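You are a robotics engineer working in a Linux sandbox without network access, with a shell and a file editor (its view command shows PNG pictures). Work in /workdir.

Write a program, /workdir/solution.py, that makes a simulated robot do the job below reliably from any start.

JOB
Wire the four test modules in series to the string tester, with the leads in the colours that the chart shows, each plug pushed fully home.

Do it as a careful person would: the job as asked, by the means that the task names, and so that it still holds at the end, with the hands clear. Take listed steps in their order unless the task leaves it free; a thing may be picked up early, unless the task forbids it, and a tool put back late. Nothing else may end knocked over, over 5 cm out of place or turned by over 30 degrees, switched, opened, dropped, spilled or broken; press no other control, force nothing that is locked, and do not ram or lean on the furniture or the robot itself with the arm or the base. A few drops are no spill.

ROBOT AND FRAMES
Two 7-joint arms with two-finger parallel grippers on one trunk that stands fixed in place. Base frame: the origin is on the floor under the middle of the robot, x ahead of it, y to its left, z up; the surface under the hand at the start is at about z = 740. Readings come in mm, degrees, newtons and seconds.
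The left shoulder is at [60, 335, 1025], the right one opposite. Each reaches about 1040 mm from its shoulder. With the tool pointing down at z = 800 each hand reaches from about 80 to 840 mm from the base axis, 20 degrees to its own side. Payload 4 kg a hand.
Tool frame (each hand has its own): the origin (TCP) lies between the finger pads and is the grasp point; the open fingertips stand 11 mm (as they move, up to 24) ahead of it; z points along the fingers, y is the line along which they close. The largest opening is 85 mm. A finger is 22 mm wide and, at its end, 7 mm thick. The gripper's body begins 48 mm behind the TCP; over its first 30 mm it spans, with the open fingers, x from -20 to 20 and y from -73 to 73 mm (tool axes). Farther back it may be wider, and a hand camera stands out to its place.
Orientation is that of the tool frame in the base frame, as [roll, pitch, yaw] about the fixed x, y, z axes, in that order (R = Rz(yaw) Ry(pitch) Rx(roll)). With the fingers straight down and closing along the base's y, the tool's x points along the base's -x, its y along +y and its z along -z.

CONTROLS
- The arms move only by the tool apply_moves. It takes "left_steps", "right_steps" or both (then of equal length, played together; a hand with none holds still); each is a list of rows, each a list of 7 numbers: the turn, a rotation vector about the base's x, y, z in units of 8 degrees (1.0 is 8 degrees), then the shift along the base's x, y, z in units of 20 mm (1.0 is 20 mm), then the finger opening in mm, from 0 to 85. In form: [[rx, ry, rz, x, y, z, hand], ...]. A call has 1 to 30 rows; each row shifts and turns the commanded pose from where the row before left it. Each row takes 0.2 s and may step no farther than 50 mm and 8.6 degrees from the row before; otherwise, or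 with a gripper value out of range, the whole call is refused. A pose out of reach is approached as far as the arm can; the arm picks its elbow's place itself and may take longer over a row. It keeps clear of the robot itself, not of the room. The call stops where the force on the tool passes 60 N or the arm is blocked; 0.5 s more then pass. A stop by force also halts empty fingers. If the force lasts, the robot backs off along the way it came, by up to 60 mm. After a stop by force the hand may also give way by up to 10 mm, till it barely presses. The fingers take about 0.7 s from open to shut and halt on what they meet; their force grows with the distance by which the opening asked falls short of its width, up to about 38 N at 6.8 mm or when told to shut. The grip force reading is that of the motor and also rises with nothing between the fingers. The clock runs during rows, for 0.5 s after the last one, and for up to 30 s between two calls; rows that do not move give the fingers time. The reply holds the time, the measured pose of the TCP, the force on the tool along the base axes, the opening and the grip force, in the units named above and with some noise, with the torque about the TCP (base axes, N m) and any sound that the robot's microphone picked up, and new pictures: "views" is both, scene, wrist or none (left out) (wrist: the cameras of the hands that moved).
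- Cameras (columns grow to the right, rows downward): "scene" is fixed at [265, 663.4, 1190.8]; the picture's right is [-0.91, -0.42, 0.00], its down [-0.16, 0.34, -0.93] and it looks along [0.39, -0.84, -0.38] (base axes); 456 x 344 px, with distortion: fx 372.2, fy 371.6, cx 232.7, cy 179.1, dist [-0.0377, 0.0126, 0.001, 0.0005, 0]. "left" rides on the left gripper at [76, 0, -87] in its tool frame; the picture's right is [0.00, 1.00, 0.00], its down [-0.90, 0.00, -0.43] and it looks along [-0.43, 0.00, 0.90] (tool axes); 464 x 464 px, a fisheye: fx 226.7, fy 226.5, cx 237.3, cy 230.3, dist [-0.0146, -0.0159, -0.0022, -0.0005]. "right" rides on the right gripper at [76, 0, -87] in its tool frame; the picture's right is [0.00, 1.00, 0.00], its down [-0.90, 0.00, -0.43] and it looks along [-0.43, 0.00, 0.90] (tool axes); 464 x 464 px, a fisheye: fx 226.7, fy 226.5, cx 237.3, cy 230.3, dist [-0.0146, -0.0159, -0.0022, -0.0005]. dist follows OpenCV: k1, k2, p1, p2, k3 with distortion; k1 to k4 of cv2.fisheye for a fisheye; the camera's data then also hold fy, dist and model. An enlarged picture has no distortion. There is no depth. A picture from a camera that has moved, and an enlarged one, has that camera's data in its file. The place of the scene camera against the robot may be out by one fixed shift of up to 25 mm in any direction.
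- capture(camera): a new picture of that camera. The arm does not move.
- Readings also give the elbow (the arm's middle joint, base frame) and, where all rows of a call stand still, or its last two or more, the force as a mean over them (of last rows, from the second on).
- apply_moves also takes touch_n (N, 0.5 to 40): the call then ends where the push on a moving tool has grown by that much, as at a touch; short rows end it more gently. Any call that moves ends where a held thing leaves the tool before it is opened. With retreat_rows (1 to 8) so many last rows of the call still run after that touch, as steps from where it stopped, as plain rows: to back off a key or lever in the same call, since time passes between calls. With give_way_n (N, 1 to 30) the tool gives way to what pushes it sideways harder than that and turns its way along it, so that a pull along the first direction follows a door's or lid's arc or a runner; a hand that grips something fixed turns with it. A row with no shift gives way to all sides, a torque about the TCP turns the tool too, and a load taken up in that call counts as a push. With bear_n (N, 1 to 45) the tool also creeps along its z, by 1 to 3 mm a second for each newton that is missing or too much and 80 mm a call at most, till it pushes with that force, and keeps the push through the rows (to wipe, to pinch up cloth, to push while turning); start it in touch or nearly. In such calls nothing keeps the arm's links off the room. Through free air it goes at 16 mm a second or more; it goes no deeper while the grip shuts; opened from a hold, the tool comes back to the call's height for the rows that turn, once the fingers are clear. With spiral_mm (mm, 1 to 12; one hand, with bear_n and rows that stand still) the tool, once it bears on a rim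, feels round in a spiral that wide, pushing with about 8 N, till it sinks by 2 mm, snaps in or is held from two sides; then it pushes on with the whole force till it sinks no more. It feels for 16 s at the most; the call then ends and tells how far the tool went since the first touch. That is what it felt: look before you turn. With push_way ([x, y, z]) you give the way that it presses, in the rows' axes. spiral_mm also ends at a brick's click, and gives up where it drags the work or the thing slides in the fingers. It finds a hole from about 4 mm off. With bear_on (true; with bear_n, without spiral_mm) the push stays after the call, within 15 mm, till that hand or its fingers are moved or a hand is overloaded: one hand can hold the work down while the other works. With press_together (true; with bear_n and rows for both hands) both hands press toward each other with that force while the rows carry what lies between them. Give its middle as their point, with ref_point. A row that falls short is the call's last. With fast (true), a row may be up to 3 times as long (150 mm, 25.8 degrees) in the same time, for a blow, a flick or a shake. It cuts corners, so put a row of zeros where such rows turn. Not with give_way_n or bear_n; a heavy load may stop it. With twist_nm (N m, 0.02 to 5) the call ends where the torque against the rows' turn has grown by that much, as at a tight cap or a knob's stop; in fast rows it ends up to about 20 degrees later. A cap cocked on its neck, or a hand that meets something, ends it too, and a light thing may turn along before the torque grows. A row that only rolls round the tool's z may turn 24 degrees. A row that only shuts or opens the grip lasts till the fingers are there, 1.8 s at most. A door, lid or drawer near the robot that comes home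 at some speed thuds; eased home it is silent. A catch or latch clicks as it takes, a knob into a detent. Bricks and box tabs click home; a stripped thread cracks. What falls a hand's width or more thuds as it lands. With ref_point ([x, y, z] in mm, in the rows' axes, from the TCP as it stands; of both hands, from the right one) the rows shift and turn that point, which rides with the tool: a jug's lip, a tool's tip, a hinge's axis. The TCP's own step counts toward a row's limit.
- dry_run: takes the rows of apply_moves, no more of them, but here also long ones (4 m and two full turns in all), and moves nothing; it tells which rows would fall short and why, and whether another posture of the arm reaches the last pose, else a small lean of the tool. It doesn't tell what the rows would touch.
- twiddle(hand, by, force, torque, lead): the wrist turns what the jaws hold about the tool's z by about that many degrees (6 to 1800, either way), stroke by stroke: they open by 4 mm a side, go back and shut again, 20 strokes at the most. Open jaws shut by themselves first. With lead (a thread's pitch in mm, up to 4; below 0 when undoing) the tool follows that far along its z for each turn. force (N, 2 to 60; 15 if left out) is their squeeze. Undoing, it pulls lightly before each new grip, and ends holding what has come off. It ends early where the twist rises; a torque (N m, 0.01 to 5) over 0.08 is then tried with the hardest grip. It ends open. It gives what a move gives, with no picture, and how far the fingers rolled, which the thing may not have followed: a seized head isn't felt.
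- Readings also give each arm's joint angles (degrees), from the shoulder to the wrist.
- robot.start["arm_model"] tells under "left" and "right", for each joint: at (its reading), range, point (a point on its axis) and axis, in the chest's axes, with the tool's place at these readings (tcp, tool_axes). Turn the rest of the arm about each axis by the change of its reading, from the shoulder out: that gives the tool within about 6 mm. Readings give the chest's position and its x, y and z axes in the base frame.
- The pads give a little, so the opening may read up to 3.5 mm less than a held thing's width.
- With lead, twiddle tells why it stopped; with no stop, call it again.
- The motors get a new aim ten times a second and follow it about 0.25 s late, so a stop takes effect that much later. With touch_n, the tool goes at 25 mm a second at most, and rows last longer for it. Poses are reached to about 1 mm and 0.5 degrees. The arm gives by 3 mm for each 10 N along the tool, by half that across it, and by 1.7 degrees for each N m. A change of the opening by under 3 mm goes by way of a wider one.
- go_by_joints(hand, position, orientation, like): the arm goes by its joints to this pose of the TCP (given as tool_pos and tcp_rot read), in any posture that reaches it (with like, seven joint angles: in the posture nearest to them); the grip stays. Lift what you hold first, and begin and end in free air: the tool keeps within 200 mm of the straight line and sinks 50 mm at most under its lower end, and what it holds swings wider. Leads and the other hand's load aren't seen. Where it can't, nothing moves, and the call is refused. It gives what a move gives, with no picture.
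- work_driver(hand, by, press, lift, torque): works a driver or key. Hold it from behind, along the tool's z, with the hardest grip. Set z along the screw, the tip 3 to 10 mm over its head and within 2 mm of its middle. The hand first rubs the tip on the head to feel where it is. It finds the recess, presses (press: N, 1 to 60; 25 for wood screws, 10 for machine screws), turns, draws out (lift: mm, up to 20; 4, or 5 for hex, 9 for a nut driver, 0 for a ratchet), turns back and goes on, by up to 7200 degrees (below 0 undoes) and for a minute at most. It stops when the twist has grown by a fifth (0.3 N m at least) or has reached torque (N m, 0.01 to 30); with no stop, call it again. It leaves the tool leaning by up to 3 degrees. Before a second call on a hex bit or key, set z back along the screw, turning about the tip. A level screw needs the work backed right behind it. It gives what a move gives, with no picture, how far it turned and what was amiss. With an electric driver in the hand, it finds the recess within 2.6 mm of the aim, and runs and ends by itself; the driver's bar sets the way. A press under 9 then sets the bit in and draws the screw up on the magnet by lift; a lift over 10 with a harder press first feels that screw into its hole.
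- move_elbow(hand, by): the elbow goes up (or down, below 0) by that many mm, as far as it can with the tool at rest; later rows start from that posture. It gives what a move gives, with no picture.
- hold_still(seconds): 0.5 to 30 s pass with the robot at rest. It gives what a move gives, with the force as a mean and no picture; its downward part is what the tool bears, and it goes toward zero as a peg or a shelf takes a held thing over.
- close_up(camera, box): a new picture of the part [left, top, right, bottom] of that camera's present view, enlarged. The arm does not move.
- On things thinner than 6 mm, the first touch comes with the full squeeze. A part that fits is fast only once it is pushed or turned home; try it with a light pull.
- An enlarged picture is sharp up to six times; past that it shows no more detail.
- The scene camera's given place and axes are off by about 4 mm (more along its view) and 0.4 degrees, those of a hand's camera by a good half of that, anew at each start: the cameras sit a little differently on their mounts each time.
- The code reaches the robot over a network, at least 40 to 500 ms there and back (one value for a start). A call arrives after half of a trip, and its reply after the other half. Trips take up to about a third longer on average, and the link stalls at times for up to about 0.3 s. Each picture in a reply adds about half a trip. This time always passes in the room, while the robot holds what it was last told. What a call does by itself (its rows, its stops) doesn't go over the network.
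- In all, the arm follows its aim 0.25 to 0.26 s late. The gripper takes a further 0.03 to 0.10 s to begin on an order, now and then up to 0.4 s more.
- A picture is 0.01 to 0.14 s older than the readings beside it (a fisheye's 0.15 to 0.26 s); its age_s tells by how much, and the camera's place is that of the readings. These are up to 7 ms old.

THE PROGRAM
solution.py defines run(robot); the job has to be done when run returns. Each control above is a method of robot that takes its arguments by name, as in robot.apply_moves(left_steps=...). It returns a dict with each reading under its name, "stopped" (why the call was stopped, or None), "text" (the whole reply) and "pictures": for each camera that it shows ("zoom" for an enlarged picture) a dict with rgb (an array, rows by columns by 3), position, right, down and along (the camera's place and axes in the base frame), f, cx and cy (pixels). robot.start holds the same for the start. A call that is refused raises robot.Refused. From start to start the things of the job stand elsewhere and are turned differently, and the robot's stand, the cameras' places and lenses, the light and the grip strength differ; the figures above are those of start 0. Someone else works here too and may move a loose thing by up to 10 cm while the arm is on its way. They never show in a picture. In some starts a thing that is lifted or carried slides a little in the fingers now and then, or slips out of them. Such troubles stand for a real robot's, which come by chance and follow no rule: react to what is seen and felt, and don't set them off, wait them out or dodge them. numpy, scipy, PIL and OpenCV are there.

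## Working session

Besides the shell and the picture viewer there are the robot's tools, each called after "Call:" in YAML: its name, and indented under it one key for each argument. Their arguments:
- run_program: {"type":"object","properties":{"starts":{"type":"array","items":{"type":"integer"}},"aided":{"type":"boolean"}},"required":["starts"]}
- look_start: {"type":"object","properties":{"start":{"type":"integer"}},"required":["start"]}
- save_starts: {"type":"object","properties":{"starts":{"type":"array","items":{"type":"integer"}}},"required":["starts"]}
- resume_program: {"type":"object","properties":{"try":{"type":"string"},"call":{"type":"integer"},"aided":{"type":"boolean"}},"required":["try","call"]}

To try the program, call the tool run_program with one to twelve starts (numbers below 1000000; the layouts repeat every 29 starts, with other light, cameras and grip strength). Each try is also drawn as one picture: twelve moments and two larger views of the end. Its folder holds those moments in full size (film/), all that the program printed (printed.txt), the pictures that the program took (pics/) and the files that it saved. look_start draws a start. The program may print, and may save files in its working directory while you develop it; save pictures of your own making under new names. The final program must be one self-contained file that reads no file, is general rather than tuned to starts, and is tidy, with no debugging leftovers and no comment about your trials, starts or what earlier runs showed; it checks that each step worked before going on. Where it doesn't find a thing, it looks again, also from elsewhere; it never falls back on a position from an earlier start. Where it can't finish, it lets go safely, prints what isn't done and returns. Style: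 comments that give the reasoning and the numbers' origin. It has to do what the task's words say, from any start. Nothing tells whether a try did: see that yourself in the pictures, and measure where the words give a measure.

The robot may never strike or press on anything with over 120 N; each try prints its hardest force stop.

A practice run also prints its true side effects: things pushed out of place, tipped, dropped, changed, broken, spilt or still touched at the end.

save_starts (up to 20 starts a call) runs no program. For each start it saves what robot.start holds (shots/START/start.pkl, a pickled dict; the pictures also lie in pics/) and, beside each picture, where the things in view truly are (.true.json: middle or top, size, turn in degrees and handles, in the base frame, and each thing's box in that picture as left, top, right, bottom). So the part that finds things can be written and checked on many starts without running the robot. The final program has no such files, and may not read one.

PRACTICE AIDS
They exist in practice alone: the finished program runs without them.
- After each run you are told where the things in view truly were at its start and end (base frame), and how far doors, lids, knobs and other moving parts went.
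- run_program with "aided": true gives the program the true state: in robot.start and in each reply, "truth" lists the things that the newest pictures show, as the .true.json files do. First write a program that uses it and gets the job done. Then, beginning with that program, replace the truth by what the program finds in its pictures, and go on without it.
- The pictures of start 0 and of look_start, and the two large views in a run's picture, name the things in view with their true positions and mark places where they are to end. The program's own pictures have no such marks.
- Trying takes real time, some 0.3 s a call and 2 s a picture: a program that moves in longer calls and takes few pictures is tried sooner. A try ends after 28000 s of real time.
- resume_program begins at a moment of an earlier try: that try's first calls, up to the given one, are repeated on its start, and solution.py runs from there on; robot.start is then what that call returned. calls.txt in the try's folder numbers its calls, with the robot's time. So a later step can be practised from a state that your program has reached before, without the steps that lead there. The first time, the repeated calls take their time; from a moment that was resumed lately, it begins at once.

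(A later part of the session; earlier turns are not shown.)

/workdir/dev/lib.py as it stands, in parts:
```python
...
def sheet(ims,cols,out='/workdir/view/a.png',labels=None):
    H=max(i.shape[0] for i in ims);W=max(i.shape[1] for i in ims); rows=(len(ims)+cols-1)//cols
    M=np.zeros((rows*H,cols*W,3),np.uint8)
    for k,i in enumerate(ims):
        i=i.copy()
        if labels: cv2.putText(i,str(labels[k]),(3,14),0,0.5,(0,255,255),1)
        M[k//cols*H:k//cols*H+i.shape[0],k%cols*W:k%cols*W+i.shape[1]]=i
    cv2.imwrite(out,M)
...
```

```bash
cd /workdir && cat src/c_rig.py src/d_arm.py
```

```text
# ---------------------------------------------------------------------------------- the rig

DISC_PLACES = np.array([[0, y + side * SOCKET_PITCH / 2, 0] for y in UNITS.values() for side in (1, -1)])


def circle(radius, count):
    angle = np.linspace(0, 2 * np.pi, count, endpoint=False)
    return radius * np.column_stack([np.cos(angle), np.sin(angle), 0 * angle])


def disc_scores(tint, cell):
    """In a map of the disc tint: how much darker each disc-sized spot is than the ring round it."""
    reach = int(15 / cell)
    radius = np.hypot(*np.mgrid[-reach:reach + 1, -reach:reach + 1]) * cell
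    inner, outer = radius < DISC_RADIUS - 1, (radius > DISC_RADIUS + 1) & (radius < 15)
    return cv2.filter2D(tint, -1, (inner / inner.sum() - outer / outer.sum()).astype(np.float32))


def find_row(views):
    """The pose of the row of ten sockets (x away from the robot), or None if too few are seen."""
    cell = 2.0
    points = grid(np.arange(450, 1000, cell), np.arange(-700, 700, cell), BENCH_Z + BOX_HEIGHT)
    tint, seen = mosaic(views, "disc", points)
    scores = np.clip(disc_scores(tint, cell) * seen, 0, 0.6)
    best, row = 0.0, None
    for yaw in np.arange(-25, 25.1, 0.5):
        shifts = np.round(DISC_PLACES @ turn(UP, yaw).T / cell).astype(int)
        total = sum(np.roll(scores, -shift[:2], (0, 1)) for shift in shifts)
        if total.max() > best:
            best, row = total.max(), Pose(points.reshape(-1, 3)[total.argmax()], turn(UP, yaw))
    return row if best > 0.6 * 6.5 else None


def find_disc(view, guess):
    """The middle of the disc within 7 mm of a guess, in the guess's level; None if not clear."""
    if not view.shows(guess + circle(20, 8)).all():
        return None
    tint = view.tint("disc")
    points = grid(np.arange(-22, 22.1), np.arange(-22, 22.1), 0) + guess
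    scores = disc_scores(view.read(tint, points), 1.0)[15:-15, 15:-15]
    middle = points[15:-15, 15:-15].reshape(-1, 3)[scores.argmax()]
    spokes, offsets = circle(1, 48), np.linspace(-2.5, 2.5, 26)
    for _ in range(2):
        line = middle + spokes[:, None] * (DISC_RADIUS + offsets)[:, None]
        step = 0.5 * spokes[:, None]
        out, drop = find_edges(view.read(tint, line - step) - view.read(tint, line + step), offsets)
        # A shift shows as a sine wave in the radii; blur adds the same to them all.
        slope = np.column_stack([spokes[:, :2], np.ones(len(spokes))])
        fit = least_squares(lambda p: slope @ p - out, np.zeros(3), loss="cauchy", f_scale=0.15)
        middle = middle + [*fit.x[:2], 0]
    return middle if ((abs(fit.fun) < 0.3) & (drop > 0.15)).mean() > 0.75 else None


def calibrate(row, mounts, sights):
    """Fits the row's pose and each camera's place on its hand to discs seen from several sides.

    `sights` holds (side, view, number of the disc, pixel).  A camera's error turns with the hand
    while the discs stay put, which is what tells the two apart."""
    def unpack(p):
        errors = p[6:].reshape(2, 6) * [3, 3, 3, 0.004, 0.004, 0.004]       # as stated: mm and rad
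        return (row.nudged(p[:6] * [10, 10, 1, 0.0005, 0.0005, 0.02]),     # the bench is level
                {side: mounts[side].nudged(error) for side, error in zip(HANDS, errors)})

    def misses(p):
        moved, fitted = unpack(p)
        result = [p]
        for side, view, number, pixel in sights:
            view.pose, disc = view.tool @ fitted[side], moved.place(DISC_PLACES[number])
            result.append((view.project(disc) - pixel) * view.mm_per_pixel(disc) / 0.15)
        return np.concatenate(result)

    return unpack(least_squares(misses, np.zeros(18), loss="soft_l1", f_scale=2.0).x)


def _boxes(spacing, *boxes):
    points = np.vstack([list(itertools.product(*(np.linspace(a, b, int((b - a) / spacing) + 2)
                                                 for a, b in box))) for box in boxes])
    return np.vstack([points, points * [1, -1, 1]])


# The hand in its tool frame, opened for a plug, as one camera sees the other hand: pads and
# fingers; then knuckles, body, camera and wrist.
HAND_POINTS = np.vstack([
    _boxes(5, ((-11, 11), (11, 17.5), (-13, 23)), ((-11, 11), (18, 25), (-15, 17))),
    _boxes(11, ((-15, 15), (0, 45), (-35, -14)), ((-19, 19), (0, 58), (-55, -35)),
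           ((-21, 21), (0, 69), (-80, -55)), ((62, 92), (0, 18), (-95, -81))),
    _boxes(20, ((-56, 42), (0, 43), (-135, -80)), ((42, 103), (0, 18), (-125, -97)),
           ((-45, 84), (0, 48), (-175, -135)), ((-50, 50), (0, 50), (-340, -175)))])


class Rig:
    """The row of units on the bench, and the plugs that are in it."""

    def __init__(self, row, redness):
        self.row, self.bench = row, row.at[2] - BOX_HEIGHT
        self.sockets, self.seated = {}, {}
        for name, places, red in zip(UNITS, row.place(DISC_PLACES).reshape(-1, 2, 3), redness.reshape(-1, 2)):
            self.sockets[name + " +"], self.sockets[name + " -"] = places[np.argsort(-red)]

    def seat(self, socket):
        """The pose of a plug that is fully home: its body stands on the disc."""
        return Pose(self.sockets[socket] + FRONT * UP, frame_along(-UP, -self.row.axes[:, 0]))

    def heights(self, points, plugs=()):
        """The top of what is under each point, with 2 mm to spare all round."""
        x, y, _ = self.row.local(points).T
        top = np.full(len(points), -BOX_HEIGHT)
        top[abs(y) > 430] = 15                          # things on the tables to either side
        # The boxes are 60 mm deep; behind them panels and display rise by up to 45 degrees.
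        top = np.where((abs(y) < 362) & (x > -32), np.clip(x - 30, 0, 85), top)
        top[x > 150] = 1000                             # the wall
        top += self.row.at[2]
        for socket in self.seated:
            near = np.linalg.norm((points - self.sockets[socket])[:, :2], axis=1) < 13
            top[near] = self.row.at[2] + 55             # the plug and the stiff start of its cable
        for plug in plugs:
            near = (abs(plug.pose.local(points)[:, :2]) < [21, 8.5]).all(1)
            top[near] = np.maximum(top[near], plug.pose.at[2] + HALF_WIDTH)
        return top

    def clearance(self, path, plugs=()):
        """How far the hand stays above everything along a path of stances."""
        points = np.vstack([pose_of(where).place(HAND_POINTS) for where in path])
        points = points[points[:, 2] < self.row.at[2] + 300]
        return (points[:, 2] - self.heights(points, plugs)).min(initial=300.0)
# ---------------------------------------------------------------------------------- arms
#
# A stance is (x, y, z, bearing, lean): the TCP and the two angles of hand_axes.  The fingers always
# close along a level line, so no other orientation is needed.

OPEN = 22.0     # leaves 4 mm to either side of a plug, and fits in between a lead's two plugs
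CAMERA = np.array([76.0, 0.0, -87.0])       # in the tool frame
SIGHT = np.array([-0.23, 0.0, 0.97])        # 12 degrees above its axis, clear of the fingers
SETTLE = 2      # rows at rest before a picture: the arm lags, and a picture is up to 0.26 s old
ROOM = 8.0      # degrees to spare at the joints, for the arm does not move quite as foreseen


def stance(at, bearing, lean):
    return np.array([*at, bearing, lean], float)


def pose_of(where):
    return Pose(where[:3], hand_axes(*where[3:]))


def raised(where, by):
    return where + [0, 0, by, 0, 0]


def between(stances, step=45.0, swing=8.0):
    """Stances along straight legs through the given ones, at most a row (50 mm, 8.6 deg) apart."""
    path = []
    for a, b in zip(stances, stances[1:]):
        rows = max(np.linalg.norm((b - a)[:3]) / step, np.linalg.norm((b - a)[3:]) / swing, 1)
        path.extend(np.linspace(a, b, int(np.ceil(rows)) + 1)[1:])
    return path


class Chain:
    """An arm's joints, after robot.start["arm_model"].  It works on many postures at a time."""

    def __init__(self, start, side):
        model = start["arm_model"][side]
        chest = Pose(start["chest position"], np.transpose(start["chest axes"]))
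        self.zero, self.limits = np.radians(model["at"]), np.radians(model["range"])
        self.points, self.axes = chest.place(model["point"]), unit(model["axis"]) @ chest.axes.T
        self.tool = chest @ Pose(model["tcp"], np.transpose(model["tool_axes"]))

    def forward(self, postures):
        """The tool's place and axes, and a point on each joint and its axis."""
        turned, shift = np.tile(np.eye(3), (len(postures), 1, 1)), np.zeros((len(postures), 3))
        points, axes = [], []
        for point, axis, angle in zip(self.points, self.axes, (postures - self.zero).T):
            points.append(turned @ point + shift)
            axes.append(turned @ axis)
            turned = turned @ Rotation.from_rotvec(np.outer(angle, axis)).as_matrix()
            shift = points[-1] - turned @ point
        return (turned @ self.tool.at + shift, turned @ self.tool.axes,
                np.stack(points, 1), np.stack(axes, 1))

    def reach(self, postures, pose, rounds):
        """The postures moved to the pose with the least joint motion, which is the robot's way;
        with what each still misses (m and rad) and its joints' points."""
        for _ in range(rounds):
            at, tool, points, axes = self.forward(postures)
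            miss = np.hstack([(pose.at - at) / 1000, rotvec(pose.axes @ tool.transpose(0, 2, 1))])
            rates = np.concatenate([np.cross(axes, at[:, None] - points) / 1000, axes], 2)
            gram = rates.transpose(0, 2, 1) @ rates + 1e-5 * np.eye(6)
            step = (rates @ np.linalg.solve(gram, miss[..., None]))[..., 0]
            postures = postures + step / np.maximum(1, abs(step).max(1, keepdims=True) / 0.5)
        return postures, np.linalg.norm(miss, axis=1), points

    def postures_at(self, pose, count=60):
        seeds = np.random.default_rng(0).uniform(*self.limits.T, (count, 7))
        seeds[:, 1] = np.radians(40)        # upper arm up and forward, so the elbow ends on top
        postures, miss, _ = self.reach(seeds, pose, 30)
        return (postures[miss < 1e-3] + np.pi) % (2 * np.pi) - np.pi

    def room(self, postures, path):
        """How much room each posture leaves along a path, at its worst: degrees from a joint's end
        stop, a stretched elbow or a racing joint; 3 mm towards the bench or trunk count as one."""
        room, outward = np.full(len(postures), 90.0), np.sign(self.points[0, 1])
        for where in path:
            before = postures
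            postures, miss, points = self.reach(postures, pose_of(where), 4)
            ends = np.minimum(postures - self.limits[:, 0], self.limits[:, 1] - postures)
            ends[:, 3] = np.minimum(ends[:, 3], postures[:, 3] - np.radians(15))
            elbow = points[:, 3]
            room = np.min([room, np.degrees(ends.min(1)), np.where(miss < 2e-3, 90, -90),
                           45 - np.degrees(abs(postures - before).max(1)),
                           (elbow[:, 2] - BENCH_Z - 200) / 3, outward * elbow[:, 1] / 3], 0)
        return room


class Hand:
    """One arm with its gripper and camera."""

    def __init__(self, robot, side):
        self.robot, self.side, self.chain = robot, side, Chain(robot.start, side)
        self.outward = 1 if side == "left" else -1
        self.opening, self.stance = OPEN, stance([0, 0, 0], 180, 0)
        self.read(robot.start, True)
        picture = robot.start["pictures"][side]
        axes = Rotation.from_matrix(np.column_stack([picture[k] for k in ("right", "down", "along")]))
        self.mount, self.gain = self.pose.inverse() @ Pose(picture["position"], axes.as_matrix()), np.ones(3)
        self.wide = self.view(picture)

    def read(self, reply, anew):
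        """Takes in a reply.  After a stop, the next rows count `anew` from where the tool is."""
        self.reply = reply
        axes = Rotation.from_euler("xyz", reply[self.side + "_tcp_rot"], degrees=True).as_matrix()
        self.pose = Pose(reply[self.side + "_tool_pos"], axes)
        self.posture = np.radians(reply[self.side + "_joint angles"])
        self.width = reply[self.side + "_opening"]
        if anew:
            bearing = np.degrees(np.arctan2(axes[0, 1], -axes[1, 1]))
            bearing += 360 * round((self.stance[3] - bearing) / 360)
            self.aim = self.pose
            self.stance = stance(self.pose.at, bearing, np.degrees(np.arctan2(-axes[2, 0], -axes[2, 2])))

    def rows(self, aim, path):
        rows = []
        for pose in map(pose_of, path):
            swing, shift = np.degrees(rotvec(pose.axes @ aim.axes.T)), pose.at - aim.at
            count = int(max(np.linalg.norm(swing) / 8.5, np.linalg.norm(shift) / 49)) + 1
            rows += [np.r_[swing / 8 / count, shift / 20 / count, self.opening].tolist()] * count
            aim = pose
        return rows

    def play(self, rows, **options):
        """Plays rows and tells whether they all ran."""
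        for i in range(0, len(rows), 30):
            reply = self.robot.apply_moves(**{self.side + "_steps": rows[i:i + 30]}, **options)
            short = bool(reply["stopped"]) or "out of reach" in reply["text"]
            self.read(reply, short or "bear_n" in options)
            if short:
                return False
        return True

    def go(self, *stances, rest=0, **options):
        """Moves through the stances, then stays for `rest` rows.  Tells whether it got there."""
        path = between([self.stance, *stances])
        rows = self.rows(self.aim, path + path[-1:] * rest)
        self.aim, self.stance = pose_of(path[-1]), path[-1]
        if not self.play(rows, **options):
            # The bearing is counted on past full turns; take its count from the nearest stance.
            self.stance = min(path, key=lambda s: np.linalg.norm(s[:3] - self.pose.at))
            self.read(self.reply, True)
            return False
        return True

    def must_go(self, *stances, rest=0):
        if not self.go(*stances, rest=rest):
            raise Failed(f"the {self.side} hand was stopped: {self.reply['stopped'] or 'out of reach'}")

    def has_room(self, *stances):
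        return self.chain.room(self.posture[None], between([self.stance, *stances]))[0] > 2

    def grip(self, opening):
        self.opening = opening
        self.play([[0, 0, 0, 0, 0, 0, opening]])

    def best_posture(self, route):
        """The most room that a posture leaves for a route from here, and that posture; None stands
        for the present one, which is kept if it leaves enough."""
        path = between([self.stance, *route])
        present = self.chain.room(self.posture[None], path)[0]
        if present > ROOM:
            return present, None
        postures = self.chain.postures_at(self.aim)
        room = self.chain.room(postures, [self.stance] + path)
        if present >= room.max(initial=-180) - 2:
            return present, None
        # Of postures that are about as good, the nearest is the quickest to get into.
        best = np.argmax(np.minimum(room, 2.5 * ROOM) - abs(postures - self.posture).max(1))
        return room[best], postures[best]

    def take_posture(self, posture, where=None):
        """Goes into a posture by the joints, with the hand in free air."""
        if posture is None:
            return
        where = self.stance if where is None else where
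        pose = pose_of(where)
        angles = Rotation.from_matrix(pose.axes).as_euler("xyz", degrees=True)
        try:
            reply = self.robot.go_by_joints(hand=self.side, position=pose.at.tolist(),
                                            orientation=angles.tolist(), like=np.degrees(posture).tolist())
        except self.robot.Refused as refusal:
            raise Failed(f"the {self.side} arm cannot change its posture: {refusal}")
        self.stance, self.aim = where, pose
        self.read(reply, bool(reply["stopped"]))

    def travel(self, where):
        """Goes to a stance high in free air: straight if the joints allow it, else by the joints."""
        if abs(where - self.stance).max() < 1 or self.has_room(where) and self.go(where, rest=SETTLE):
            return
        postures = self.chain.postures_at(pose_of(where))
        if len(postures):
            self.take_posture(postures[self.chain.room(postures, [where]).argmax()], where)
        self.must_go(where, rest=SETTLE)

    def view(self, picture):
        return View(picture, self.pose, self.mount, self.gain)

    def look(self):
        self.wide = self.view(self.robot.capture(camera=self.side)["pictures"][self.side])
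        return self.wide

    def zoom(self, points, margin):
        """An enlarged picture of the points and `margin` mm round them."""
        lens = copy.copy(self.wide)
        lens.pose = self.pose @ self.mount
        pixels = lens.project(np.atleast_2d(points))
        half = np.ptp(pixels, axis=0).max() / 2 + margin / lens.mm_per_pixel(np.atleast_2d(points).mean(0))
        half = np.clip(half, 38, 170)       # sharp up to six times; wider than this is too warped
        middle = np.clip((pixels.min(0) + pixels.max(0)) / 2, half, np.array(lens.rgb.shape[1::-1]) - half)
        box = [int(round(v)) for v in (*(middle - half), *(middle + half))]
        return self.view(self.robot.close_up(camera=self.side, box=box)["pictures"]["zoom"])
```

```bash
cd /workdir && cat src/e_job.py | head -400
```

```text
# ---------------------------------------------------------------------------------- plans

def hold(angle, bite):
    """A plug's pose in the tool frame with the fingers at `angle` to its pin.

    The pads end 23 mm ahead of the TCP and are 22 mm wide.  Their lower corner passes the plug's
    axis by `bite`; the other stays 4 mm behind its front, to clear the unit when the plug is home."""
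    s, c = np.sin(np.radians(angle)), np.cos(np.radians(angle))
    axes = np.array([[-s, 0, -c], [0, 1, 0], [c, 0, -s]])
    return Pose(-axes @ [FRONT - 4 - 23 * c - 11 * s, 0, 23 * s + 11 * c - bite], axes)


def stance_for(held, centre, bearing, pitch):
    """The stance with its camera to `bearing` that puts a held plug at a place and a pitch."""
    pin = held.axes[:, 0]
    lean = pitch + np.degrees(np.arctan2(pin[2], -pin[0]))
    return stance(centre - hand_axes(bearing, lean) @ held.at, bearing, lean)


def nearest_turn(bearing, near):
    return (bearing - near + 180) % 360 - 180 + near


def post(row, hand):
    """Where a hand waits: its camera then takes in its half of the bench and the sockets."""
    return stance(row.place([-210, 210 * hand.outward, 195]), 360, -5)


def viewpoint(target, bearing, lean, distance):
    """The stance whose camera has the target at that distance, just above the fingers."""
    return stance(target - hand_axes(bearing, lean) @ (CAMERA + distance * SIGHT), bearing, lean)


def footprint(where, z):
    """Points at the height z under the fingertips of a stance, all the way as they shut."""
    points = pose_of(where).place([[x, y, 23] for x in range(-12, 13, 3) for y in (-17, -13, -10, 10, 13, 17)])
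    return points * [1, 1, 0] + z * UP


class Plan:
    """One way for a hand to take a plug to its socket.  The hand's bearing at the plug is counted
    from `near`; at the socket the hand faces the row, but for `skew` degrees."""

    def __init__(self, rig, hand, plug, socket, angle, bite, near, skew):
        self.hand, self.plug, self.socket, self.angle, self.skew = hand, plug, socket, angle, skew
        self.held = hold(angle, bite)
        bearing, pitch = angles_of(plug.pose.axes[:, 0])
        self.grasp = stance_for(self.held, plug.pose.at, nearest_turn(bearing + 180, near), pitch)
        self.look = raised(self.grasp, 65)      # from here the whole plug shows above the fingers
        self.lifted = raised(self.grasp, 55)
        self.facing = 360 + angles_of(rig.row.axes[:, 0])[0] + skew
        self.home = rig.seat(socket).at
        # Half way up and over the bare bench, which is a plain ground to measure the plug against.
        self.show = stance_for(self.held, self.home + rig.row.axes @ [-105, 0, 45], self.facing, -55)
        self.post = post(rig.row, hand)

    def seated(self, held):
        return stance_for(held, self.home, self.facing, -90)

    def way_out(self, where):
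        """Back along the fingers till they are clear of the plug, then up and away."""
        back = where - [*(45 * hand_axes(*where[3:])[:, 2]), 0, 0]
        return [back, back + [-35, 0, 60, 0, 35], self.post]

    def route(self):
        seated = self.seated(self.held)
        return [raised(self.look, 40), self.look, self.grasp, self.lifted, self.show,
                raised(seated, 45), seated, *self.way_out(seated)]


def apart(a, b):
    """How unlike two sightings of plugs are; about 1 for 30 mm or 45 degrees."""
    return (np.linalg.norm((a.pose.at - b.pose.at)[:2]) / 30
            + np.linalg.norm(a.pose.axes[:, 0] - b.pose.axes[:, 0]) / 0.8)


class Lead:
    """A lead: its loose plugs as last seen (None: not yet), and its two sockets once it is begun."""

    def __init__(self, colour):
        self.colour, self.ends, self.sockets = colour, [None, None], ()

    def doubt(self, ends):
        """How unlikely it is that these sightings are its plugs.  A lead lies where it was last
        seen, or else as it was laid out: doubled, with its plugs side by side and 42 mm apart."""
        moved = sum(3 if new is None else 2.5 if old is None else min(2.5, apart(old, new))
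                    for old, new in zip(self.ends, ends))
        if len(ends) < 2 or None in ends:
            return moved
        a, b = (plug.pose for plug in ends)
        odd = min(4, abs(np.linalg.norm(a.at - b.at) - 42) / 25 + np.linalg.norm(a.axes[:, 0] - b.axes[:, 0]) / 0.6)
        return min(moved, 1.5 + odd) + 0.2 * odd


def recognise(leads, plugs):
    """Shares out sightings among the leads of their colour in the likeliest way."""
    def shares(order):
        order = iter(order)
        return [(lead, [next(order) for _ in lead.ends]) for lead in leads]

    unseen = [None] * (sum(len(lead.ends) for lead in leads) - len(plugs))
    best = min(map(shares, itertools.permutations(plugs + unseen)),
               key=lambda shared: sum(lead.doubt(ends) for lead, ends in shared))
    for lead, ends in best:
        lead.ends = [new or old for old, new in zip(lead.ends, ends)]


# ---------------------------------------------------------------------------------- the job

class Job:
    def __init__(self, robot):
        self.hands, self.leads = [Hand(robot, side) for side in HANDS], [Lead(link[0]) for link in CHART]
        self.rig, self.views, self.loose = None, [], []
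        self.mishaps = []       # plugs at which an attempt failed, as they lay then

    # ------------------------------------------------------------------------------ setting up

    def set_up(self):
        """Finds the sockets and calibrates both cameras on them."""
        for ahead in (480, 560, 400):
            for hand in self.hands:
                hand.travel(stance([ahead, 210 * hand.outward, BENCH_Z + 230], 360, -8))
                view = hand.look()
                # Most of what lies under the hand is bare bench.
                patch = grid(np.arange(0, 160, 8), np.arange(0, 260, 8) * hand.outward, BENCH_Z)
                bench = np.median(view.read(view.rgb, patch + [ahead, 0, 0]).reshape(-1, 3), 0)
                hand.gain = hand.gain * BENCH_RGB / bench
                view.rgb *= (BENCH_RGB / bench).astype(np.float32)
            wide = [hand.wide for hand in self.hands]
            row = find_row(wide)
            if row is not None:
                break
        else:
            raise Failed("the row of sockets was not found")
        sights = []
        for hand in self.hands:
            side = hand.outward
            for y, swing, lean, distance in ((155, 40, -15, 190), (155, 0, -33, 180),
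                                             (295, 0, -5, 280), (295, -45, -15, 190)):
                module = row.place([0, y * side, 0])
                where = viewpoint(module, 360 + swing * side, lean, distance)
                if hand.has_room(where) and hand.go(where, rest=2 * SETTLE):
                    view = hand.zoom(module, 50)
                    middles = [find_disc(view, guess) for guess in row.place(DISC_PLACES)]
                    sights += [(hand.side, view, number, view.project(middle))
                               for number, middle in enumerate(middles) if middle is not None]
            hand.go(post(row, hand), rest=SETTLE)
        row, mounts = calibrate(row, {hand.side: hand.mount for hand in self.hands}, sights)
        for hand in self.hands:
            hand.mount = mounts[hand.side]
        faces = row.place(DISC_PLACES[:, None] + circle(6, 12))
        self.rig = Rig(row, mosaic(wide, "red", faces)[0].mean(1))

    # ------------------------------------------------------------------------------ looking

    def survey(self, shift):
        """Finds the loose plugs, looking from the posts moved by `shift` (y counts outward)."""
        rig = self.rig
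        for hand in self.hands:
            hand.travel(post(rig.row, hand) + [shift[0], shift[1] * hand.outward, shift[2], 0, 0])
        self.views, self.loose = [hand.look() for hand in self.hands], []
        for colour in COLOURS:
            leads = [lead for lead in self.leads if lead.colour == colour and lead.ends]
            wanted, found, plugs = sum(len(lead.ends) for lead in leads), [], []
            for hand, view in zip(self.hands, self.views if leads else ()):
                points = rig.row.at + grid(np.arange(-340, 90, 2.0), np.arange(-295, 295, 2.0) + 205 * hand.outward,
                                           HALF_WIDTH - BOX_HEIGHT)
                for plug in spot_plugs(view, colour, points, 2.0):
                    if not any(in_line(view, plug, rig.seat(socket)) for socket in rig.seated):
                        # Discs and solar cells look a little like plugs.
                        plug.score -= 0.15 * (rig.row.local(plug.pose.at)[0] > -25)
                        found.append(plug)
            for plug in distinct(found)[:wanted + 4]:
                if len(plugs) < wanted:
                    plug = plug if plug.score > 0.65 else self.examine(plug)
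                    if plug.score > 0.5:
                        plugs = distinct(plugs + [plug])
            recognise(leads, plugs)
            self.loose += plugs

    def examine(self, plug):
        """The plug as an enlarged picture from the nearer hand shows it."""
        if plug.view is not None:
            return plug
        hand = min(self.hands, key=lambda hand: abs(hand.pose.at[1] - plug.pose.at[1]))
        view = hand.zoom(plug.pose.at, 55)
        plug = measure_plug([view], plug, self.rig.bench)
        plug.view = view
        return plug

    def clutter(self, plug):
        """The share of the room for the fingers, and of the plug itself, that other things cover."""
        beside = plug.pose.place([[s, t, -5] for s in range(-20, 17, 3) for t in (-20, -16, -12, 12, 16, 20)])
        on_top = plug.pose.place([[s, 0, 7] for s in range(-28, 13, 2)])
        return covered(self.views, beside) + (mosaic(self.views, plug.colour, on_top)[0] < 0.45).mean()

    def failures_at(self, plug):
        return sum(apart(plug, other) < 0.7 for other in self.mishaps)

    # ------------------------------------------------------------------------------ choosing

    def choices(self):
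        """What could go in next, the best first: (lead, plug, its socket, the lead's two sockets).

        A lead is finished before the next is begun, so that the blue ones cannot get mixed up."""
        rig, options = self.rig, []
        begun = [lead for lead in self.leads if lead.sockets and lead.ends]
        if begun:
            return [(lead, plug, socket, lead.sockets) for lead in begun for plug in lead.ends if plug in self.loose
                    for socket in lead.sockets if socket not in rig.seated]
        for colour in COLOURS:
            # From left to right, like the chart, so that no lead has to cross the bench.
            leads = [lead for lead in self.leads if lead.colour == colour and lead.ends]
            leads.sort(key=lambda lead: -np.mean([plug.pose.at[1] for plug in lead.ends if plug] or [0]))
            links = [link[1:] for link in CHART if link[0] == colour and link[1] not in rig.seated]
            for lead, sockets in zip(leads, links):
                if not all(plug in self.loose for plug in lead.ends):
                    continue
                bend = np.mean([plug.pose.place([-230, 0, 0]) for plug in lead.ends], 0)
                for (first, second), socket in itertools.product((lead.ends, lead.ends[::-1]), sockets):
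                    # Leads on top and near the units go first.  Taking the farther plug to the
                    # socket nearer the lead's bend leaves the other plug lying as it is.
                    cost = (10 * self.clutter(first) + 5 * self.clutter(second) + 2 * self.failures_at(first)
                            + 0.3 * (first.pose.at[0] < second.pose.at[0]) - first.pose.at[0] / 300
                            + np.linalg.norm(bend - rig.sockets[socket]) / 400
                            + 5 * sum(covered(self.views, rig.sockets[s] + circle(14, 24)) for s in sockets))
                    options.append((cost, lead, first, socket, sockets))
        return [option[1:] for option in sorted(options, key=lambda option: option[0])]

    def clearance(self, plug, *stances):
        """How far the hand stays above everything but that plug on its way through the stances."""
        return self.rig.clearance(between(stances, 20), [other for other in self.loose if apart(other, plug) > 0.6])

    def deepest_plan(self, hand, plug, socket, angle, near, skew):
        """The plan with the deepest bite that clears everything.  The deepest leaves 2.5 mm under
        the fingers; the next passes over a cable, which is 4 mm thick."""
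        for bite in (4.5, 2.3):
            plan = Plan(self.rig, hand, plug, socket, angle, bite, near, skew)
            cable = bite > 3 and covered([plug.view], footprint(plan.grasp, self.rig.bench + 2)) > 0.04
            if not cable and self.clearance(plug, plan.look, plan.grasp) > 1:
                return plan
        return None

    def nearer_first(self, y):
        return self.hands if y > self.rig.row.at[1] else self.hands[::-1]

    def plan(self, plug, socket):
        """The best plan for a plug and the posture to begin it in; None if there is none."""
        best, most = None, 0.0
        hands = self.nearer_first((plug.pose.at[1] + 2 * self.rig.sockets[socket][1]) / 3)
        for angle, hand, skew, near in itertools.product((66, 78, 54), hands, (0, 20), (360, 310, 410)):
            plan = self.deepest_plan(hand, plug, socket, angle, near, -skew * hand.outward)
            if plan is None or (near != 360 and abs(plan.grasp[3] - 360) <= 180):
                continue
            room, posture = hand.best_posture(plan.route())
            if room > most:
                best, most = (plan, posture), room
            if room > ROOM:
                break
        return best

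    # ------------------------------------------------------------------------------ one plug

    def get_ready(self, hand, posture, route):
        """Moves the idle hand aside, so that the hands stay 400 mm apart, and takes the posture."""
        idle = self.hands[hand is self.hands[0]]
        needed = max(idle.outward * where[1] for where in route) + 400
        if idle.outward * idle.stance[1] < needed - 30:
            idle.travel(stance([idle.stance[0] - 50, idle.outward * needed, idle.stance[2] + 30], 360, 0))
        hand.take_posture(posture)

    def withdraw(self, hand):
        hand.grip(OPEN)
        hand.go(raised(hand.stance, max(0, self.rig.bench + 150 - hand.stance[2])), post(self.rig.row, hand),
                rest=SETTLE)

    @staticmethod
    def close_on(hand, grasp):
        """Comes down gently on a grasp and shuts the fingers."""
        hand.must_go(raised(grasp, 18))
        hand.go(grasp + [*(hand.aim.at - hand.pose.at), 0, 0], touch_n=8)
        if hand.pose.at[2] > grasp[2] + 3:
            raise Failed("the fingers came down on something")
        hand.grip(0)

    def pick(self, plan):
        """Looks at the plug from close by and grips it.  Gives the plan as it stands then."""
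        hand, views, way = plan.hand, [plan.plug.view], [raised(plan.look, 40)]
        for _ in range(3):
            hand.must_go(*way, plan.look, rest=SETTLE)
            view = hand.zoom(plan.plug.pose.at, 45)
            plug = measure_plug(views + [view], plan.plug, self.rig.bench)
            if plug.score < 0.7 and views:      # it may have been moved since the first view
                plug = best_of([plug, measure_plug([view], plan.plug, self.rig.bench)])
            if plug.score < 0.5:
                raise Failed("the plug is no longer where it was seen")
            moved, plug.view, views, way = apart(plug, plan.plug), view, [], []
            plan = self.deepest_plan(hand, plug, plan.socket, plan.angle, plan.grasp[3], plan.skew)
            if plan is None:
                raise Failed("there is no room for the fingers")
            if moved < 0.5:
                break
        self.close_on(hand, plan.grasp)
        if not 12.5 < hand.width < 17.2:        # 14 mm across its faces and 16.5 across its edges
            raise Failed(f"the fingers shut to {hand.width:.1f} mm, which is not a plug")
        return plan

    def look_in_hand(self, plan, held):
        """The plug's pose in the tool frame, which was `held` when last known."""
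        hand = plan.hand
        expected = hand.pose @ held
        view = hand.zoom(expected.place([[TIP, 0, 0], [BOOT_END, 0, 0]]), 12)
        plug = measure_held(view, plan.plug.colour, expected, hand.width)
        return (hand.pose.inverse() @ plug.pose), plug.score

    def push_in(self, plan, held):
        """Sets the pin over the hole and pushes.  Tells whether the plug snapped home."""
        hand, pin, tip = plan.hand, TIP - FRONT, held.place([TIP, 0, 0])
        seated, hole = plan.seated(held), self.rig.sockets[plan.socket]
        hand.must_go(raised(seated, pin + 29), raised(seated, pin + 5), rest=1)
        # The arm stops up to 2 mm from its aim, but its reading is right.
        for height in (3.5, 2.5):
            miss = hole + height * UP - hand.pose.place(tip)
            if np.hypot(*miss[:2]) > 0.4:
                hand.must_go(hand.stance + [*miss, 0, 0], rest=1)
        hand.play([[0] * 7] * 3, bear_n=20, spiral_mm=4, push_way=[0, 0, -1],
                  ref_point=(hand.pose.axes @ tip).tolist())
        return "snap" in hand.reply["text"]

    def proud(self, view, socket, colour):
        """By how much a plug stands out of its socket in a view; None if none is to be seen."""
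        seat = self.rig.seat(socket)
        plug = best_of(fit_outline([view], colour, seat.shifted(out * UP), [3, 0.4, 0.4, 0.3, 0.02, 0.02],
                                   [3, 2, 1, 1], roll) for out in (0, 6) for roll in (0, 0.5, -0.5))
        return plug.pose.at[2] - seat.at[2] if plug.score > 0.45 else None

    def wire(self, plan):
        """Takes a plug to its socket and pushes it home.  If that fails, it is laid back."""
        hand = plan.hand
        plan = self.pick(plan)
        # The fingers centre the plug and square it up as they shut.
        lay = hand.pose.inverse() @ plan.plug.pose
        held = Pose(lay.at * [1, 0, 1], frame_along(lay.axes[:, 0] * [1, 0, 1], plan.held.axes[:, 2]))
        try:
            hand.must_go(plan.lifted, plan.show)
            for _ in range(4):
                held, score = self.look_in_hand(plan, held)
                if score < 0.6 or self.rig.clearance([plan.seated(held)]) < 0:
                    raise Failed("the plug does not sit well in the fingers")
                if self.push_in(plan, held):
                    break
                hand.must_go(raised(hand.stance, 45), plan.show)
            else:
                raise Failed("the plug did not snap in")
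        except Failed:
            if hand.width > 8:
                hand.go(plan.lifted)
                hand.go(plan.grasp, touch_n=4)
            raise
        hand.grip(OPEN)
        back, *away = plan.way_out(hand.stance)
        hand.go(back, rest=SETTLE)
        self.proud(hand.zoom(self.rig.seat(plan.socket).place([-8, 0, 0]), 35), plan.socket, plan.plug.colour)
        hand.go(*away, rest=SETTLE)

    # ------------------------------------------------------------------------------ awkward plugs

    def clear_spots(self, lead, plug):
        """Places on the open bench near a plug, the barest first.  A lead that is in at one end
        is not pulled tight: the shortest has 420 mm of cable."""
        row, spots = self.rig.row, []
        for spot in np.vstack([circle(radius, 16) for radius in (45, 75, 110)]) + plug.pose.at:
            spot[2] = self.rig.bench + HALF_WIDTH
            x, y, _ = row.local(spot)
            if -250 < x < -95 and abs(y) < 370:
                pull = sum(max(0, np.linalg.norm(spot - self.rig.sockets[socket]) - 330)
                           for socket in lead.sockets if socket in self.rig.seated)
                around = spot + np.vstack([circle(radius, 24) for radius in (8, 16, 24, 32, 40)]) - 5 * UP
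                spots.append((covered(self.views, around) + (pull + 0.05 * np.linalg.norm(spot - plug.pose.at)) / 100,
                              spot))
        return [spot for _, spot in sorted(spots, key=lambda spot: spot[0])]

    def move_aside(self, lead, plug):
        """Moves a plug that cannot be taken where it lies onto the open bench, and lays it along
        the row.  For that any grip will do: on its body, its boot, its pin or its cable."""
        bearing, pitch = angles_of(plug.pose.axes[:, 0])
        swing = np.clip(90 - bearing % 180, -60, 60)
        grasps = []
        for along, flip, lean in itertools.product((-2, -27, 24, -44), (180, 0), (0, -20, 20, -40, 40)):
            point, heading = plug.pose.place([along, 0, 0]), nearest_turn(bearing + flip, 360)
            sink = 4.5 - 9 * abs(np.sin(np.radians(lean)))      # of the fingertips' middle, past the axis
            grasp = stance(point - sink * UP - 23 * hand_axes(heading, lean)[:, 2], heading, lean)
            if self.clearance(plug, raised(grasp, 60), grasp) > 1:
                cost = (10 * covered([plug.view], footprint(grasp, point[2] - 3)) + abs(along) / 100
                        + abs(lean) / 100 + abs(heading - 360) / 1000)
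                grasps.append((cost, along, flip, grasp))
        grasps.sort(key=lambda option: option[0])
        # What has failed here before is passed over.
        grasps = grasps[max(0, self.failures_at(plug) - 2):][:8]
        for (_, along, flip, grasp), spot, hand in itertools.product(
```

```bash
cd /workdir && cat src/e_job.py | tail -n +401; cat dev/dbg.py dev/build.py
```

```text
                grasps, self.clear_spots(lead, plug)[:2], self.nearer_first(plug.pose.at[1])):
            heading = grasp[3] + swing
            lean = np.clip(grasp[4] + (-pitch if flip else pitch), -30, 30)
            grip = pose_of(grasp).local(plug.pose.place([along, 0, 0]))
            down = stance(spot + along * pitched(bearing + swing, 0) - hand_axes(heading, lean) @ grip, heading, lean)
            carry = [raised(grasp, 30), raised(down, max(30, grasp[2] + 30 - down[2])), raised(down, 20)]
            route = [raised(grasp, 100), grasp, *carry, down, raised(down, 100)]
            room, posture = hand.best_posture(route)
            if room > 2 and self.rig.clearance(between([grasp, *carry], 20)) > 0:
                break
        else:
            raise Failed(f"the {plug.colour} plug lies where no hand can take it")
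        self.get_ready(hand, posture, route)
        try:
            hand.must_go(route[0])
            self.close_on(hand, grasp)
            if hand.width < 1.5:
                raise Failed("the fingers shut on nothing")
            hand.must_go(*carry)
            hand.go(down, touch_n=4)
        finally:
            self.withdraw(hand)
        return Plug(plug.colour, Pose(spot, frame_along(pitched(bearing + swing, 0))), 0.0)

    # ------------------------------------------------------------------------------ the whole

    def advance(self):
        """Puts in one more plug, or moves one to where it can be taken."""
        choices, examined = self.choices(), {}
        for lead, sighting, socket, sockets in choices:
            plug = examined[sighting] = examined.get(sighting) or self.examine(sighting)
            found = plug.score > 0.5 and self.failures_at(plug) < 2 and self.plan(plug, socket)
            if found:
                plan, posture = found
                self.get_ready(plan.hand, posture, plan.route())
                try:
                    self.wire(plan)
                except Failed:
                    self.mishaps.append(plug)
                    self.withdraw(plan.hand)
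                    raise
                lead.ends.remove(sighting)
                lead.sockets, self.rig.seated[socket] = sockets, lead.colour
                return True
        for lead, sighting, _, _ in choices:
            if examined[sighting].score > 0.5:
                self.mishaps.append(examined[sighting])
                lead.ends[lead.ends.index(sighting)] = self.move_aside(lead, examined[sighting])
                return False
        raise Failed("the next plug was not found")

    def work(self):
        self.set_up()
        setbacks = 0
        while any(lead.ends for lead in self.leads) and setbacks < 6:
            try:
                self.survey(((0, 0, 0), (-50, 40, 0), (30, -50, 20))[setbacks % 3])
                setbacks = 0 if self.advance() else setbacks + 1
            except Failed as failure:
                print("trying again:", failure)
                setbacks += 1


def run(robot):
    job = Job(robot)
    try:
        job.work()
    except Failed as failure:
        print("stopped:", failure)
# ---- debugging tail (never part of the final program)
import time as _time, json as _json, pickle as _pickle
np.set_printoptions(precision=2,suppress=True,linewidth=220)
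_LOG=open('dbg.txt','w'); _T0=_time.time(); _S={'n':0,'clock':0,'truth':[],'last':{}}
def _log(*a):
    print(f"[{_S['n']:3d} {_S['clock']:5.0f}s {_time.time()-_T0:5.0f}r]",*a,file=_LOG,flush=True)
def _pl(p):
    b,q=angles_of(p.pose.axes[:,0]); tt=[np.array(t['centre']) for t in _S['truth'] if t['name']==p.colour+' banana plug']
    e=''
    if tt: t=min(tt,key=lambda t:np.linalg.norm(t-p.pose.at)); e=f" err{(p.pose.at-t).round(1)}"
    return f"{p.colour}{p.pose.at.round(1)} b{b:.0f} p{q:.0f} s{p.score:.2f}{e}"
class _Spy:
    def __init__(s,r): s._r=r; s.start=r.start; s.Refused=r.Refused
    def __getattr__(s,k):
        f=getattr(s._r,k)
        def g(**kw):
            try: o=f(**kw)
            except s._r.Refused as e: _log('REFUSED',k,e); raise
            _S['n']+=1; _S['clock']=o.get('clock',_S['clock'])
            if 'left_tool_pos' in o: _S['last']=o
            if o.get('truth'): _S['truth']=o['truth']
            ex=[l[:200] for l in o['text'].split('\n') if any(w in l for w in('heard','stopped','out of reach','first touch','short','slid','left the'))]
            if ex: _log('   >>',k,' | '.join(ex))
            if 'bear_n' in kw: _log('   bear from',_S['prev'][[a for a in kw if '_steps' in a][0][:-6]+'_tool_pos']+np.array(kw.get('ref_point',[0,0,0])))
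            _S['prev']=_S['last']
            if k=='go_by_joints': _log('   joints',kw['hand'],np.round(kw['like']),'->',np.round(o[kw['hand']+'_joint angles']))
            for cam,p in (o.get('pictures') or {}).items():
                _S['pic']=_S.get('pic',0)+1
                cv2.imwrite(f"p{_S['n']:03d}.png",np.asarray(p['rgb'])[:,:,::-1])
                _json.dump({**{a:(np.asarray(b).tolist() if not isinstance(b,str) else b) for a,b in p.items() if a!='rgb'},'side':kw.get('camera'),'truth':o.get('truth'),'tool':[_S['last'].get(kw.get('camera','')+x) for x in('_tool_pos','_tcp_rot')]},open(f"p{_S['n']:03d}.json",'w'))
            return o
        return g
def _wrap(cls,name,after):
    f=getattr(cls,name) if cls else globals()[name]
    def g(*a,**k):
        o=f(*a,**k); after(o,*a,**k); return o
    if cls: setattr(cls,name,g)
    else: globals()[name]=g
def _setup(o,j):
    _log('rig',j.rig.row.at,np.degrees(rotvec(j.rig.row.axes)),[h.mount.at-CAMERA for h in j.hands],{k[-3:]:int(v[1]) for k,v in j.rig.sockets.items()})
    _pickle.dump(({h.side:{'mount':(h.mount.at,h.mount.axes),'gain':h.gain} for h in j.hands},j.rig.row.at,j.rig.row.axes),open('cal.pkl','wb'))
_wrap(Job,'set_up',_setup)
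def _cal(o,row,m,sights):
    r=[]
    for side,v,n,px in sights:
        v.pose=v.tool@o[1][side]; d=o[0].place(DISC_PLACES[n]); r.append(np.linalg.norm(v.project(d)-px)*v.mm_per_pixel(d))
    _log('cal',len(r),np.round(r,2))
_wrap(None,'calibrate',_cal)
_wrap(Job,'survey',lambda o,j,*a:_log('survey','; '.join(_pl(p) for p in j.loose)))
_wrap(None,'measure_plug',lambda o,v,*a,**k:_log('  measure',len(v),_pl(o)))
_wrap(Job,'choices',lambda o,j:_log('NEXT',*([_pl(o[0][1]),o[0][2],'clutter %.2f'%j.clutter(o[0][1])] if o else [])))
_wrap(Job,'plan',lambda o,j,p,sock:_log('  plan',sock,*([o[0].hand.side,o[0].angle,o[0].skew,o[0].grasp.round(),'repose' if o[1] is not None else ''] if o else ['NONE',_pl(p)])))
_wrap(Job,'pick',lambda o,j,*a:_log('  picked w',o.hand.width,'err',o.hand.pose.at-o.grasp[:3],(o.angle,round(float(23*np.sin(np.radians(o.angle))+11*np.cos(np.radians(o.angle))+(o.held.axes.T@o.held.at)[2]),1))))
_wrap(Job,'move_aside',lambda o,j,l,p:(_log('  ASIDE',_pl(p),'->',_pl(o)),_print('aside')))
def _held(o,v,c,e,x):
    _log('  held',e.local(o.pose.at),np.degrees(rotvec(e.axes.T@o.pose.axes)),_pl(o))
_wrap(None,'measure_held',_held)
def _push(o,j,plan,held):
    h=plan.hand; P=h.pose@held
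    _log('  push',o,'off',P.at-plan.home,'tilt',P.axes[:2,0]*57,'F',h.reply[h.side+'_force'],'w',h.width,'SNAP' if 'snap' in h.reply['text'] else '')
_wrap(Job,'push_in',_push)
_wrap(Job,'proud',lambda o,j,v,s,c:_log('  proud',s,o,[t['centre'] for t in _S['truth'] if 'plug' in t['name'] and np.linalg.norm(np.array(t['centre'])-j.rig.sockets[s])<40]))
_run=run; _print=print
def print(*a,**k):
    if 'file' in k: return _print(*a,**k)
    _log('PRINT',*a)
    if 'plug is in' not in str(a[0]): _print(*a,**k)
def run(robot):
    r=_Spy(robot); _run(r)
    r.capture(camera='left'); r.capture(camera='right'); r.capture(camera='scene')
    L=[];cur=None
    for t in _S['truth']:
        if 'lead' in t['name']: cur=[t['name'][:3]]; L.append(cur)
        elif 'plug' in t['name'] and cur is not None: cur.append(t['centre'])
    _log('END',L)
    _print('real',round(_time.time()-_T0),'cpu',round(_time.process_time()))
import sys,glob
parts=[open(f).read().rstrip('\n') for f in sorted(glob.glob('/workdir/src/[a-z]_*.py'))]
parts+=[open(f).read().rstrip('\n') for f in sys.argv[1:]]
open('/workdir/solution.py','w').write('\n\n\n'.join(parts)+'\n')
compile(open('/workdir/solution.py').read(),'solution.py','exec')
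```

```bash
cd /workdir && ls runs | tail -20; cat dev/lib.py; grep -n "tester +" runs/012_start6/dbg.txt | head; awk '$0 ~ /^\[(19[0-9]|2[0-4][0-9]) /' runs/012_start6/dbg.txt | cut -c1-260
```

```text
008_start12
008_start5
008_start7
009_start2
009_start3
009_start6
009_start9
010_start2
011_start0
011_start12
011_start3
011_start5
011_start6
011_start9
012_start0
012_start12
012_start3
012_start6
012_start7
012_start9
import sys,glob,json,pickle,re,os
sys.path.insert(0,'/workdir/dev')
for f in sorted(glob.glob('/workdir/src/[a-y]_*.py')): exec(compile(open(f).read(),f,'exec'))
from geo import load,truth,loadpic
np.set_printoptions(precision=2,suppress=True,linewidth=200)
def eye0(): return {'mount':np.zeros(6),'gain':np.ones(3)}
def draw(view,poses,sc=2,parts=('body','boot','pin')):
    im=cv2.resize(np.clip(view.rgb,0,255).astype(np.uint8)[:,:,::-1],None,fx=sc,fy=sc,interpolation=cv2.INTER_CUBIC)
    for pose in poses:
        pts,_=outline(view,pose,parts)
        for u,v in (view.project(pose.place(pts))+.5)*sc-.5: cv2.circle(im,(int(u*8),int(v*8)),9,(0,255,0),-1,cv2.LINE_AA,3)
    return im
NOM=Pose([76,0,-87],Rotation.from_rotvec(np.radians([-19.95,-19.95,88.43])).as_matrix())
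def cal(run):
    eyes,at,axes=pickle.load(open(f'/workdir/runs/{run}/cal.pkl','rb'))
    for e in eyes.values():
        e['mount']=NOM.nudged(e['mount']) if len(e['mount'])==6 else Pose(*e['mount'])
    return eyes,Pose(at,axes)
def pic(run,n,eyes=None):
    p=json.load(open(f'/workdir/runs/{run}/p{n:03d}.json')); p['rgb']=cv2.imread(f'/workdir/runs/{run}/p{n:03d}.png')[:,:,::-1]
    e=(eyes or cal(run)[0])[p['side']]
    tool=Pose(p['tool'][0],Rotation.from_euler('xyz',p['tool'][1],degrees=True).as_matrix())
    v=View(p,tool,e['mount'],e['gain']); v.truth=p['truth']; v.side=p['side']; v.n=n
    return v
def sheet(ims,cols,out='/workdir/view/a.png',labels=None):
    H=max(i.shape[0] for i in ims);W=max(i.shape[1] for i in ims); rows=(len(ims)+cols-1)//cols
    M=np.zeros((rows*H,cols*W,3),np.uint8)
    for k,i in enumerate(ims):
        i=i.copy()
        if labels: cv2.putText(i,str(labels[k]),(3,14),0,0.5,(0,255,255),1)
        M[k//cols*H:k//cols*H+i.shape[0],k%cols*W:k%cols*W+i.shape[1]]=i
    cv2.imwrite(out,M)
def logs(run,key):
    return [(int(l[1:4]),l) for l in open(f'/workdir/runs/{run}/dbg.txt') if key in l]

100:[183   349s   535r] NEXT red[ 553.8 -461.7  747. ] b-108 p0 s1.00 err[-0.2 -0.7 -0. ] tester + clutter 0.05
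102:[184   349s   536r]   plan tester + right 66 0 [ 557. -451.  768.  433.   24.] 
124:[223   448s   796r] NEXT red[ 556.3 -449.5  747. ] b-136 p0 s0.92 err[ 0.3 -1.5 -3. ] tester + clutter 0.07
126:[224   448s   798r]   plan tester + right 66 0 [ 559. -445.  779.  404.    6.] 
133:[239   475s   852r]   proud tester + 3.9456832834939632 [[748.0, -130.0, 793.0]]
[190   360s   545r]   picked w 13.9 err [0.29 0.61 0.21] (66, 4.5)
[192   364s   557r]   held [ 0.87  0.06 -0.14] [-0.   -0.37  0.64] red[ 640.8 -132.2  828.7] b-179 p-55 s0.93 err[-0.2 -1.2 -0.3]
[196   372s   582r]    >> apply_moves the right tool went since the first touch: [-1.0, 0.3, -12.9] | stopped in row 3 (right hand): it sank and bears again, or is held from two sides; the commanded pose is now the measured one
[196   372s   582r]    bear from [ 748.86 -130.83  779.07]
[196   372s   582r]   push False off [ 0.34 -0.36  2.58] tilt [1.25 0.13] F [1.5, 0.0, 1.4] w 13.9 
[198   374s   588r]   held [-0.04 -0.06 -0.05] [-0.    0.69 -0.57] red[ 642.4 -129.7  831.8] b180 p-55 s1.00 err[-0.6  0.3 -0.2]
[202   398s   657r]    >> apply_moves the right tool went since the first touch: [-0.8, -0.3, -4.2]
[202   398s   657r]    bear from [ 747.63 -129.98  779.18]
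[202   398s   657r]   push False off [-0.11 -0.41  1.93] tilt [0.94 0.16] F [4.4, 0.1, 6.1] w 13.9 
[204   400s   666r]   held [-0.53 -0.07 -0.19] [-0.    2.92 -0.6 ] red[ 637.3 -131.5  828.1] b179 p-57 s1.00 err[-0.7  0.5  0.1]
[208   407s   688r]    >> apply_moves the right tool went since the first touch: [1.6, 0.7, -17.2] | stopped in row 3 (right hand): it sank and bears again, or is held from two sides; the commanded pose is now the measured one
[208   407s   688r]    bear from [ 747.2  -129.65  778.86]
[208   407s   688r]   push False off [ 1.14 -0.09  2.56] tilt [-0.73  0.16] F [-0.9, 0.6, 1.6] w 13.9 
[210   409s   695r]   held [ 0.21 -0.01 -0.26] [0.   0.64 0.15] red[ 642.3 -129.1  831.6] b179 p-59 s1.00 err[-0.7 -0.1 -0.4]
[214   433s   763r]    >> apply_moves the right tool went since the first touch: [0.9, 1.4, -3.4]
[214   433s   763r]    bear from [ 747.55 -130.06  779.67]
[214   433s   763r]   push False off [1.25 0.56 1.71] tilt [ 0.11 -0.14] F [-8.2, -8.9, 10.6] w 13.9 
[217   440s   786r]    >> apply_moves stopped in row 2 (right hand): the force on the tool changed by as much as was asked; the commanded pose now lies on the row's line, as far along as the tool got
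[219   445s   790r] PRINT trying again: the plug did not snap in
[223   448s   796r] survey red[ 556.3 -449.5  747. ] b-136 p0 s0.92 err[ 0.3 -1.5 -3. ]; red[ 581.3 -429.3  747. ] b-71 p0 s0.86 err[ 1.3  1.7 -0. ]
[223   448s   796r] NEXT red[ 556.3 -449.5  747. ] b-136 p0 s0.92 err[ 0.3 -1.5 -3. ] tester + clutter 0.07
[224   448s   797r]   measure 1 red[ 556.9 -446.8  754. ] b-136 p-18 s0.82 err[0.9 1.2 4. ]
[224   448s   798r]   plan tester + right 66 0 [ 559. -445.  779.  404.    6.] 
[227   455s   804r]   measure 2 red[ 557.  -447.4  751.8] b-136 p-18 s0.85 err[1.  0.6 1.8]
[230   460s   810r]   picked w 13.7 err [1.16 0.4  1.12] (66, 4.5)
[232   463s   818r]   held [ 0.59 -0.14 -1.03] [ 0.   -1.92 -0.38] red[ 639.8 -128.4  831.3] b179 p-53 s0.85 err[-0.2  0.6  0.3]
[236   473s   846r]    >> apply_moves the right tool went since the first touch: [0.2, 0.0, -3.5] | heard: snap | stopped in row 3 (right hand): it sank and bears again, or is held from two sides; the commanded pose is now the measured one
[236   473s   846r]    bear from [ 746.97 -129.94  778.49]
[236   473s   846r]   push True off [ 0.58 -0.41  3.99] tilt [1.98 0.65] F [-1.1, -1.1, 3.3] w 13.7 SNAP
[239   475s   852r]   proud tester + 3.9456832834939632 [[748.0, -130.0, 793.0]]
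[243   481s   861r] survey red[ 596.6 -356.9  747. ] b-118 p0 s0.99 err[ 0.6  1.1 -0. ]
[243   481s   861r] NEXT red[ 596.6 -356.9  747. ] b-118 p0 s0.99 err[ 0.6  1.1 -0. ] module 4 + clutter 0.00
[244   481s   862r]   measure 1 red[ 596.2 -357.5  747. ] b-118 p0 s1.00 err[ 0.2  0.5 -0. ]
[244   481s   862r]   plan module 4 + right 66 0 [ 601. -349.  768.  422.   24.] 
[246   486s   866r]   measure 2 red[ 596.2 -357.4  747.1] b-118 p-0 s0.94 err[0.2 0.6 0.1]
[249   490s   870r]   picked w 14.0 err [ 1.52  0.88 -0.05] (66, 4.5)
```

```bash
cd /workdir/dev && ls ../runs/012_start6/ | tr '\n' ' ' | cut -c1-1500; cat > t20.py <<'E'
from lib import *
import sys
run=sys.argv[1]; ns=[int(x) for x in sys.argv[2].split(',')]
ims=[cv2.imread(f'/workdir/runs/{run}/p{n:03d}.png') for n in ns]
sc=float(sys.argv[4]) if len(sys.argv)>4 else 1
ims=[cv2.resize(i,None,fx=sc,fy=sc,interpolation=cv2.INTER_CUBIC) for i in ims]
sheet(ims,int(sys.argv[3]),labels=ns)
E
python3 t20.py 012_start6 182,183,192,223,239,243 3
```

```text
cal.pkl calls.txt dbg.txt film film.png p002.json p002.png p005.json p005.png p007.json p007.png p009.json p009.png p011.json p011.png p013.json p013.png p016.json p016.png p018.json p018.png p020.json p020.png p022.json p022.png p026.json p026.png p027.json p027.png p028.json p028.png p032.json p032.png p037.json p037.png p042.json p042.png p045.json p045.png p046.json p046.png p047.json p047.png p051.json p051.png p056.json p056.png p063.json p063.png p066.json p066.png p067.json p067.png p068.json p068.png p072.json p072.png p077.json p077.png p082.json p082.png p085.json p085.png p086.json p086.png p087.json p087.png p090.json p090.png p095.json p095.png p102.json p102.png p105.json p105.png p106.json p106.png p107.json p107.png p110.json p110.png p115.json p115.png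 p122.json p122.png p124.json p124.png p125.json p125.png p126.json p126.png p129.json p129.png p134.json p134.png p141.json p141.png p143.json p143.png p144.json p144.png p145.json p145.png p149.json p149.png p154.json p154.png p161.json p161.png p164.json p164.png p165.json p165.png p166.json p166.png p169.json p169.png p174.json p174.png p180.json p180.png p182.json p182.png p183.json p183.png p184.json p184.png p187.json p187.png p192.json p192.png p198.json p198.png p204.json p204.png p210.json p210.png p222.json p222.png p223.json p223.png p224.json p224.png p227.json p227.png p232.json p232.png p239.json p239.png p242.json p242.png p243.json p243.png p244.json p244.png p246.json p246.png p251.json p251.p
```

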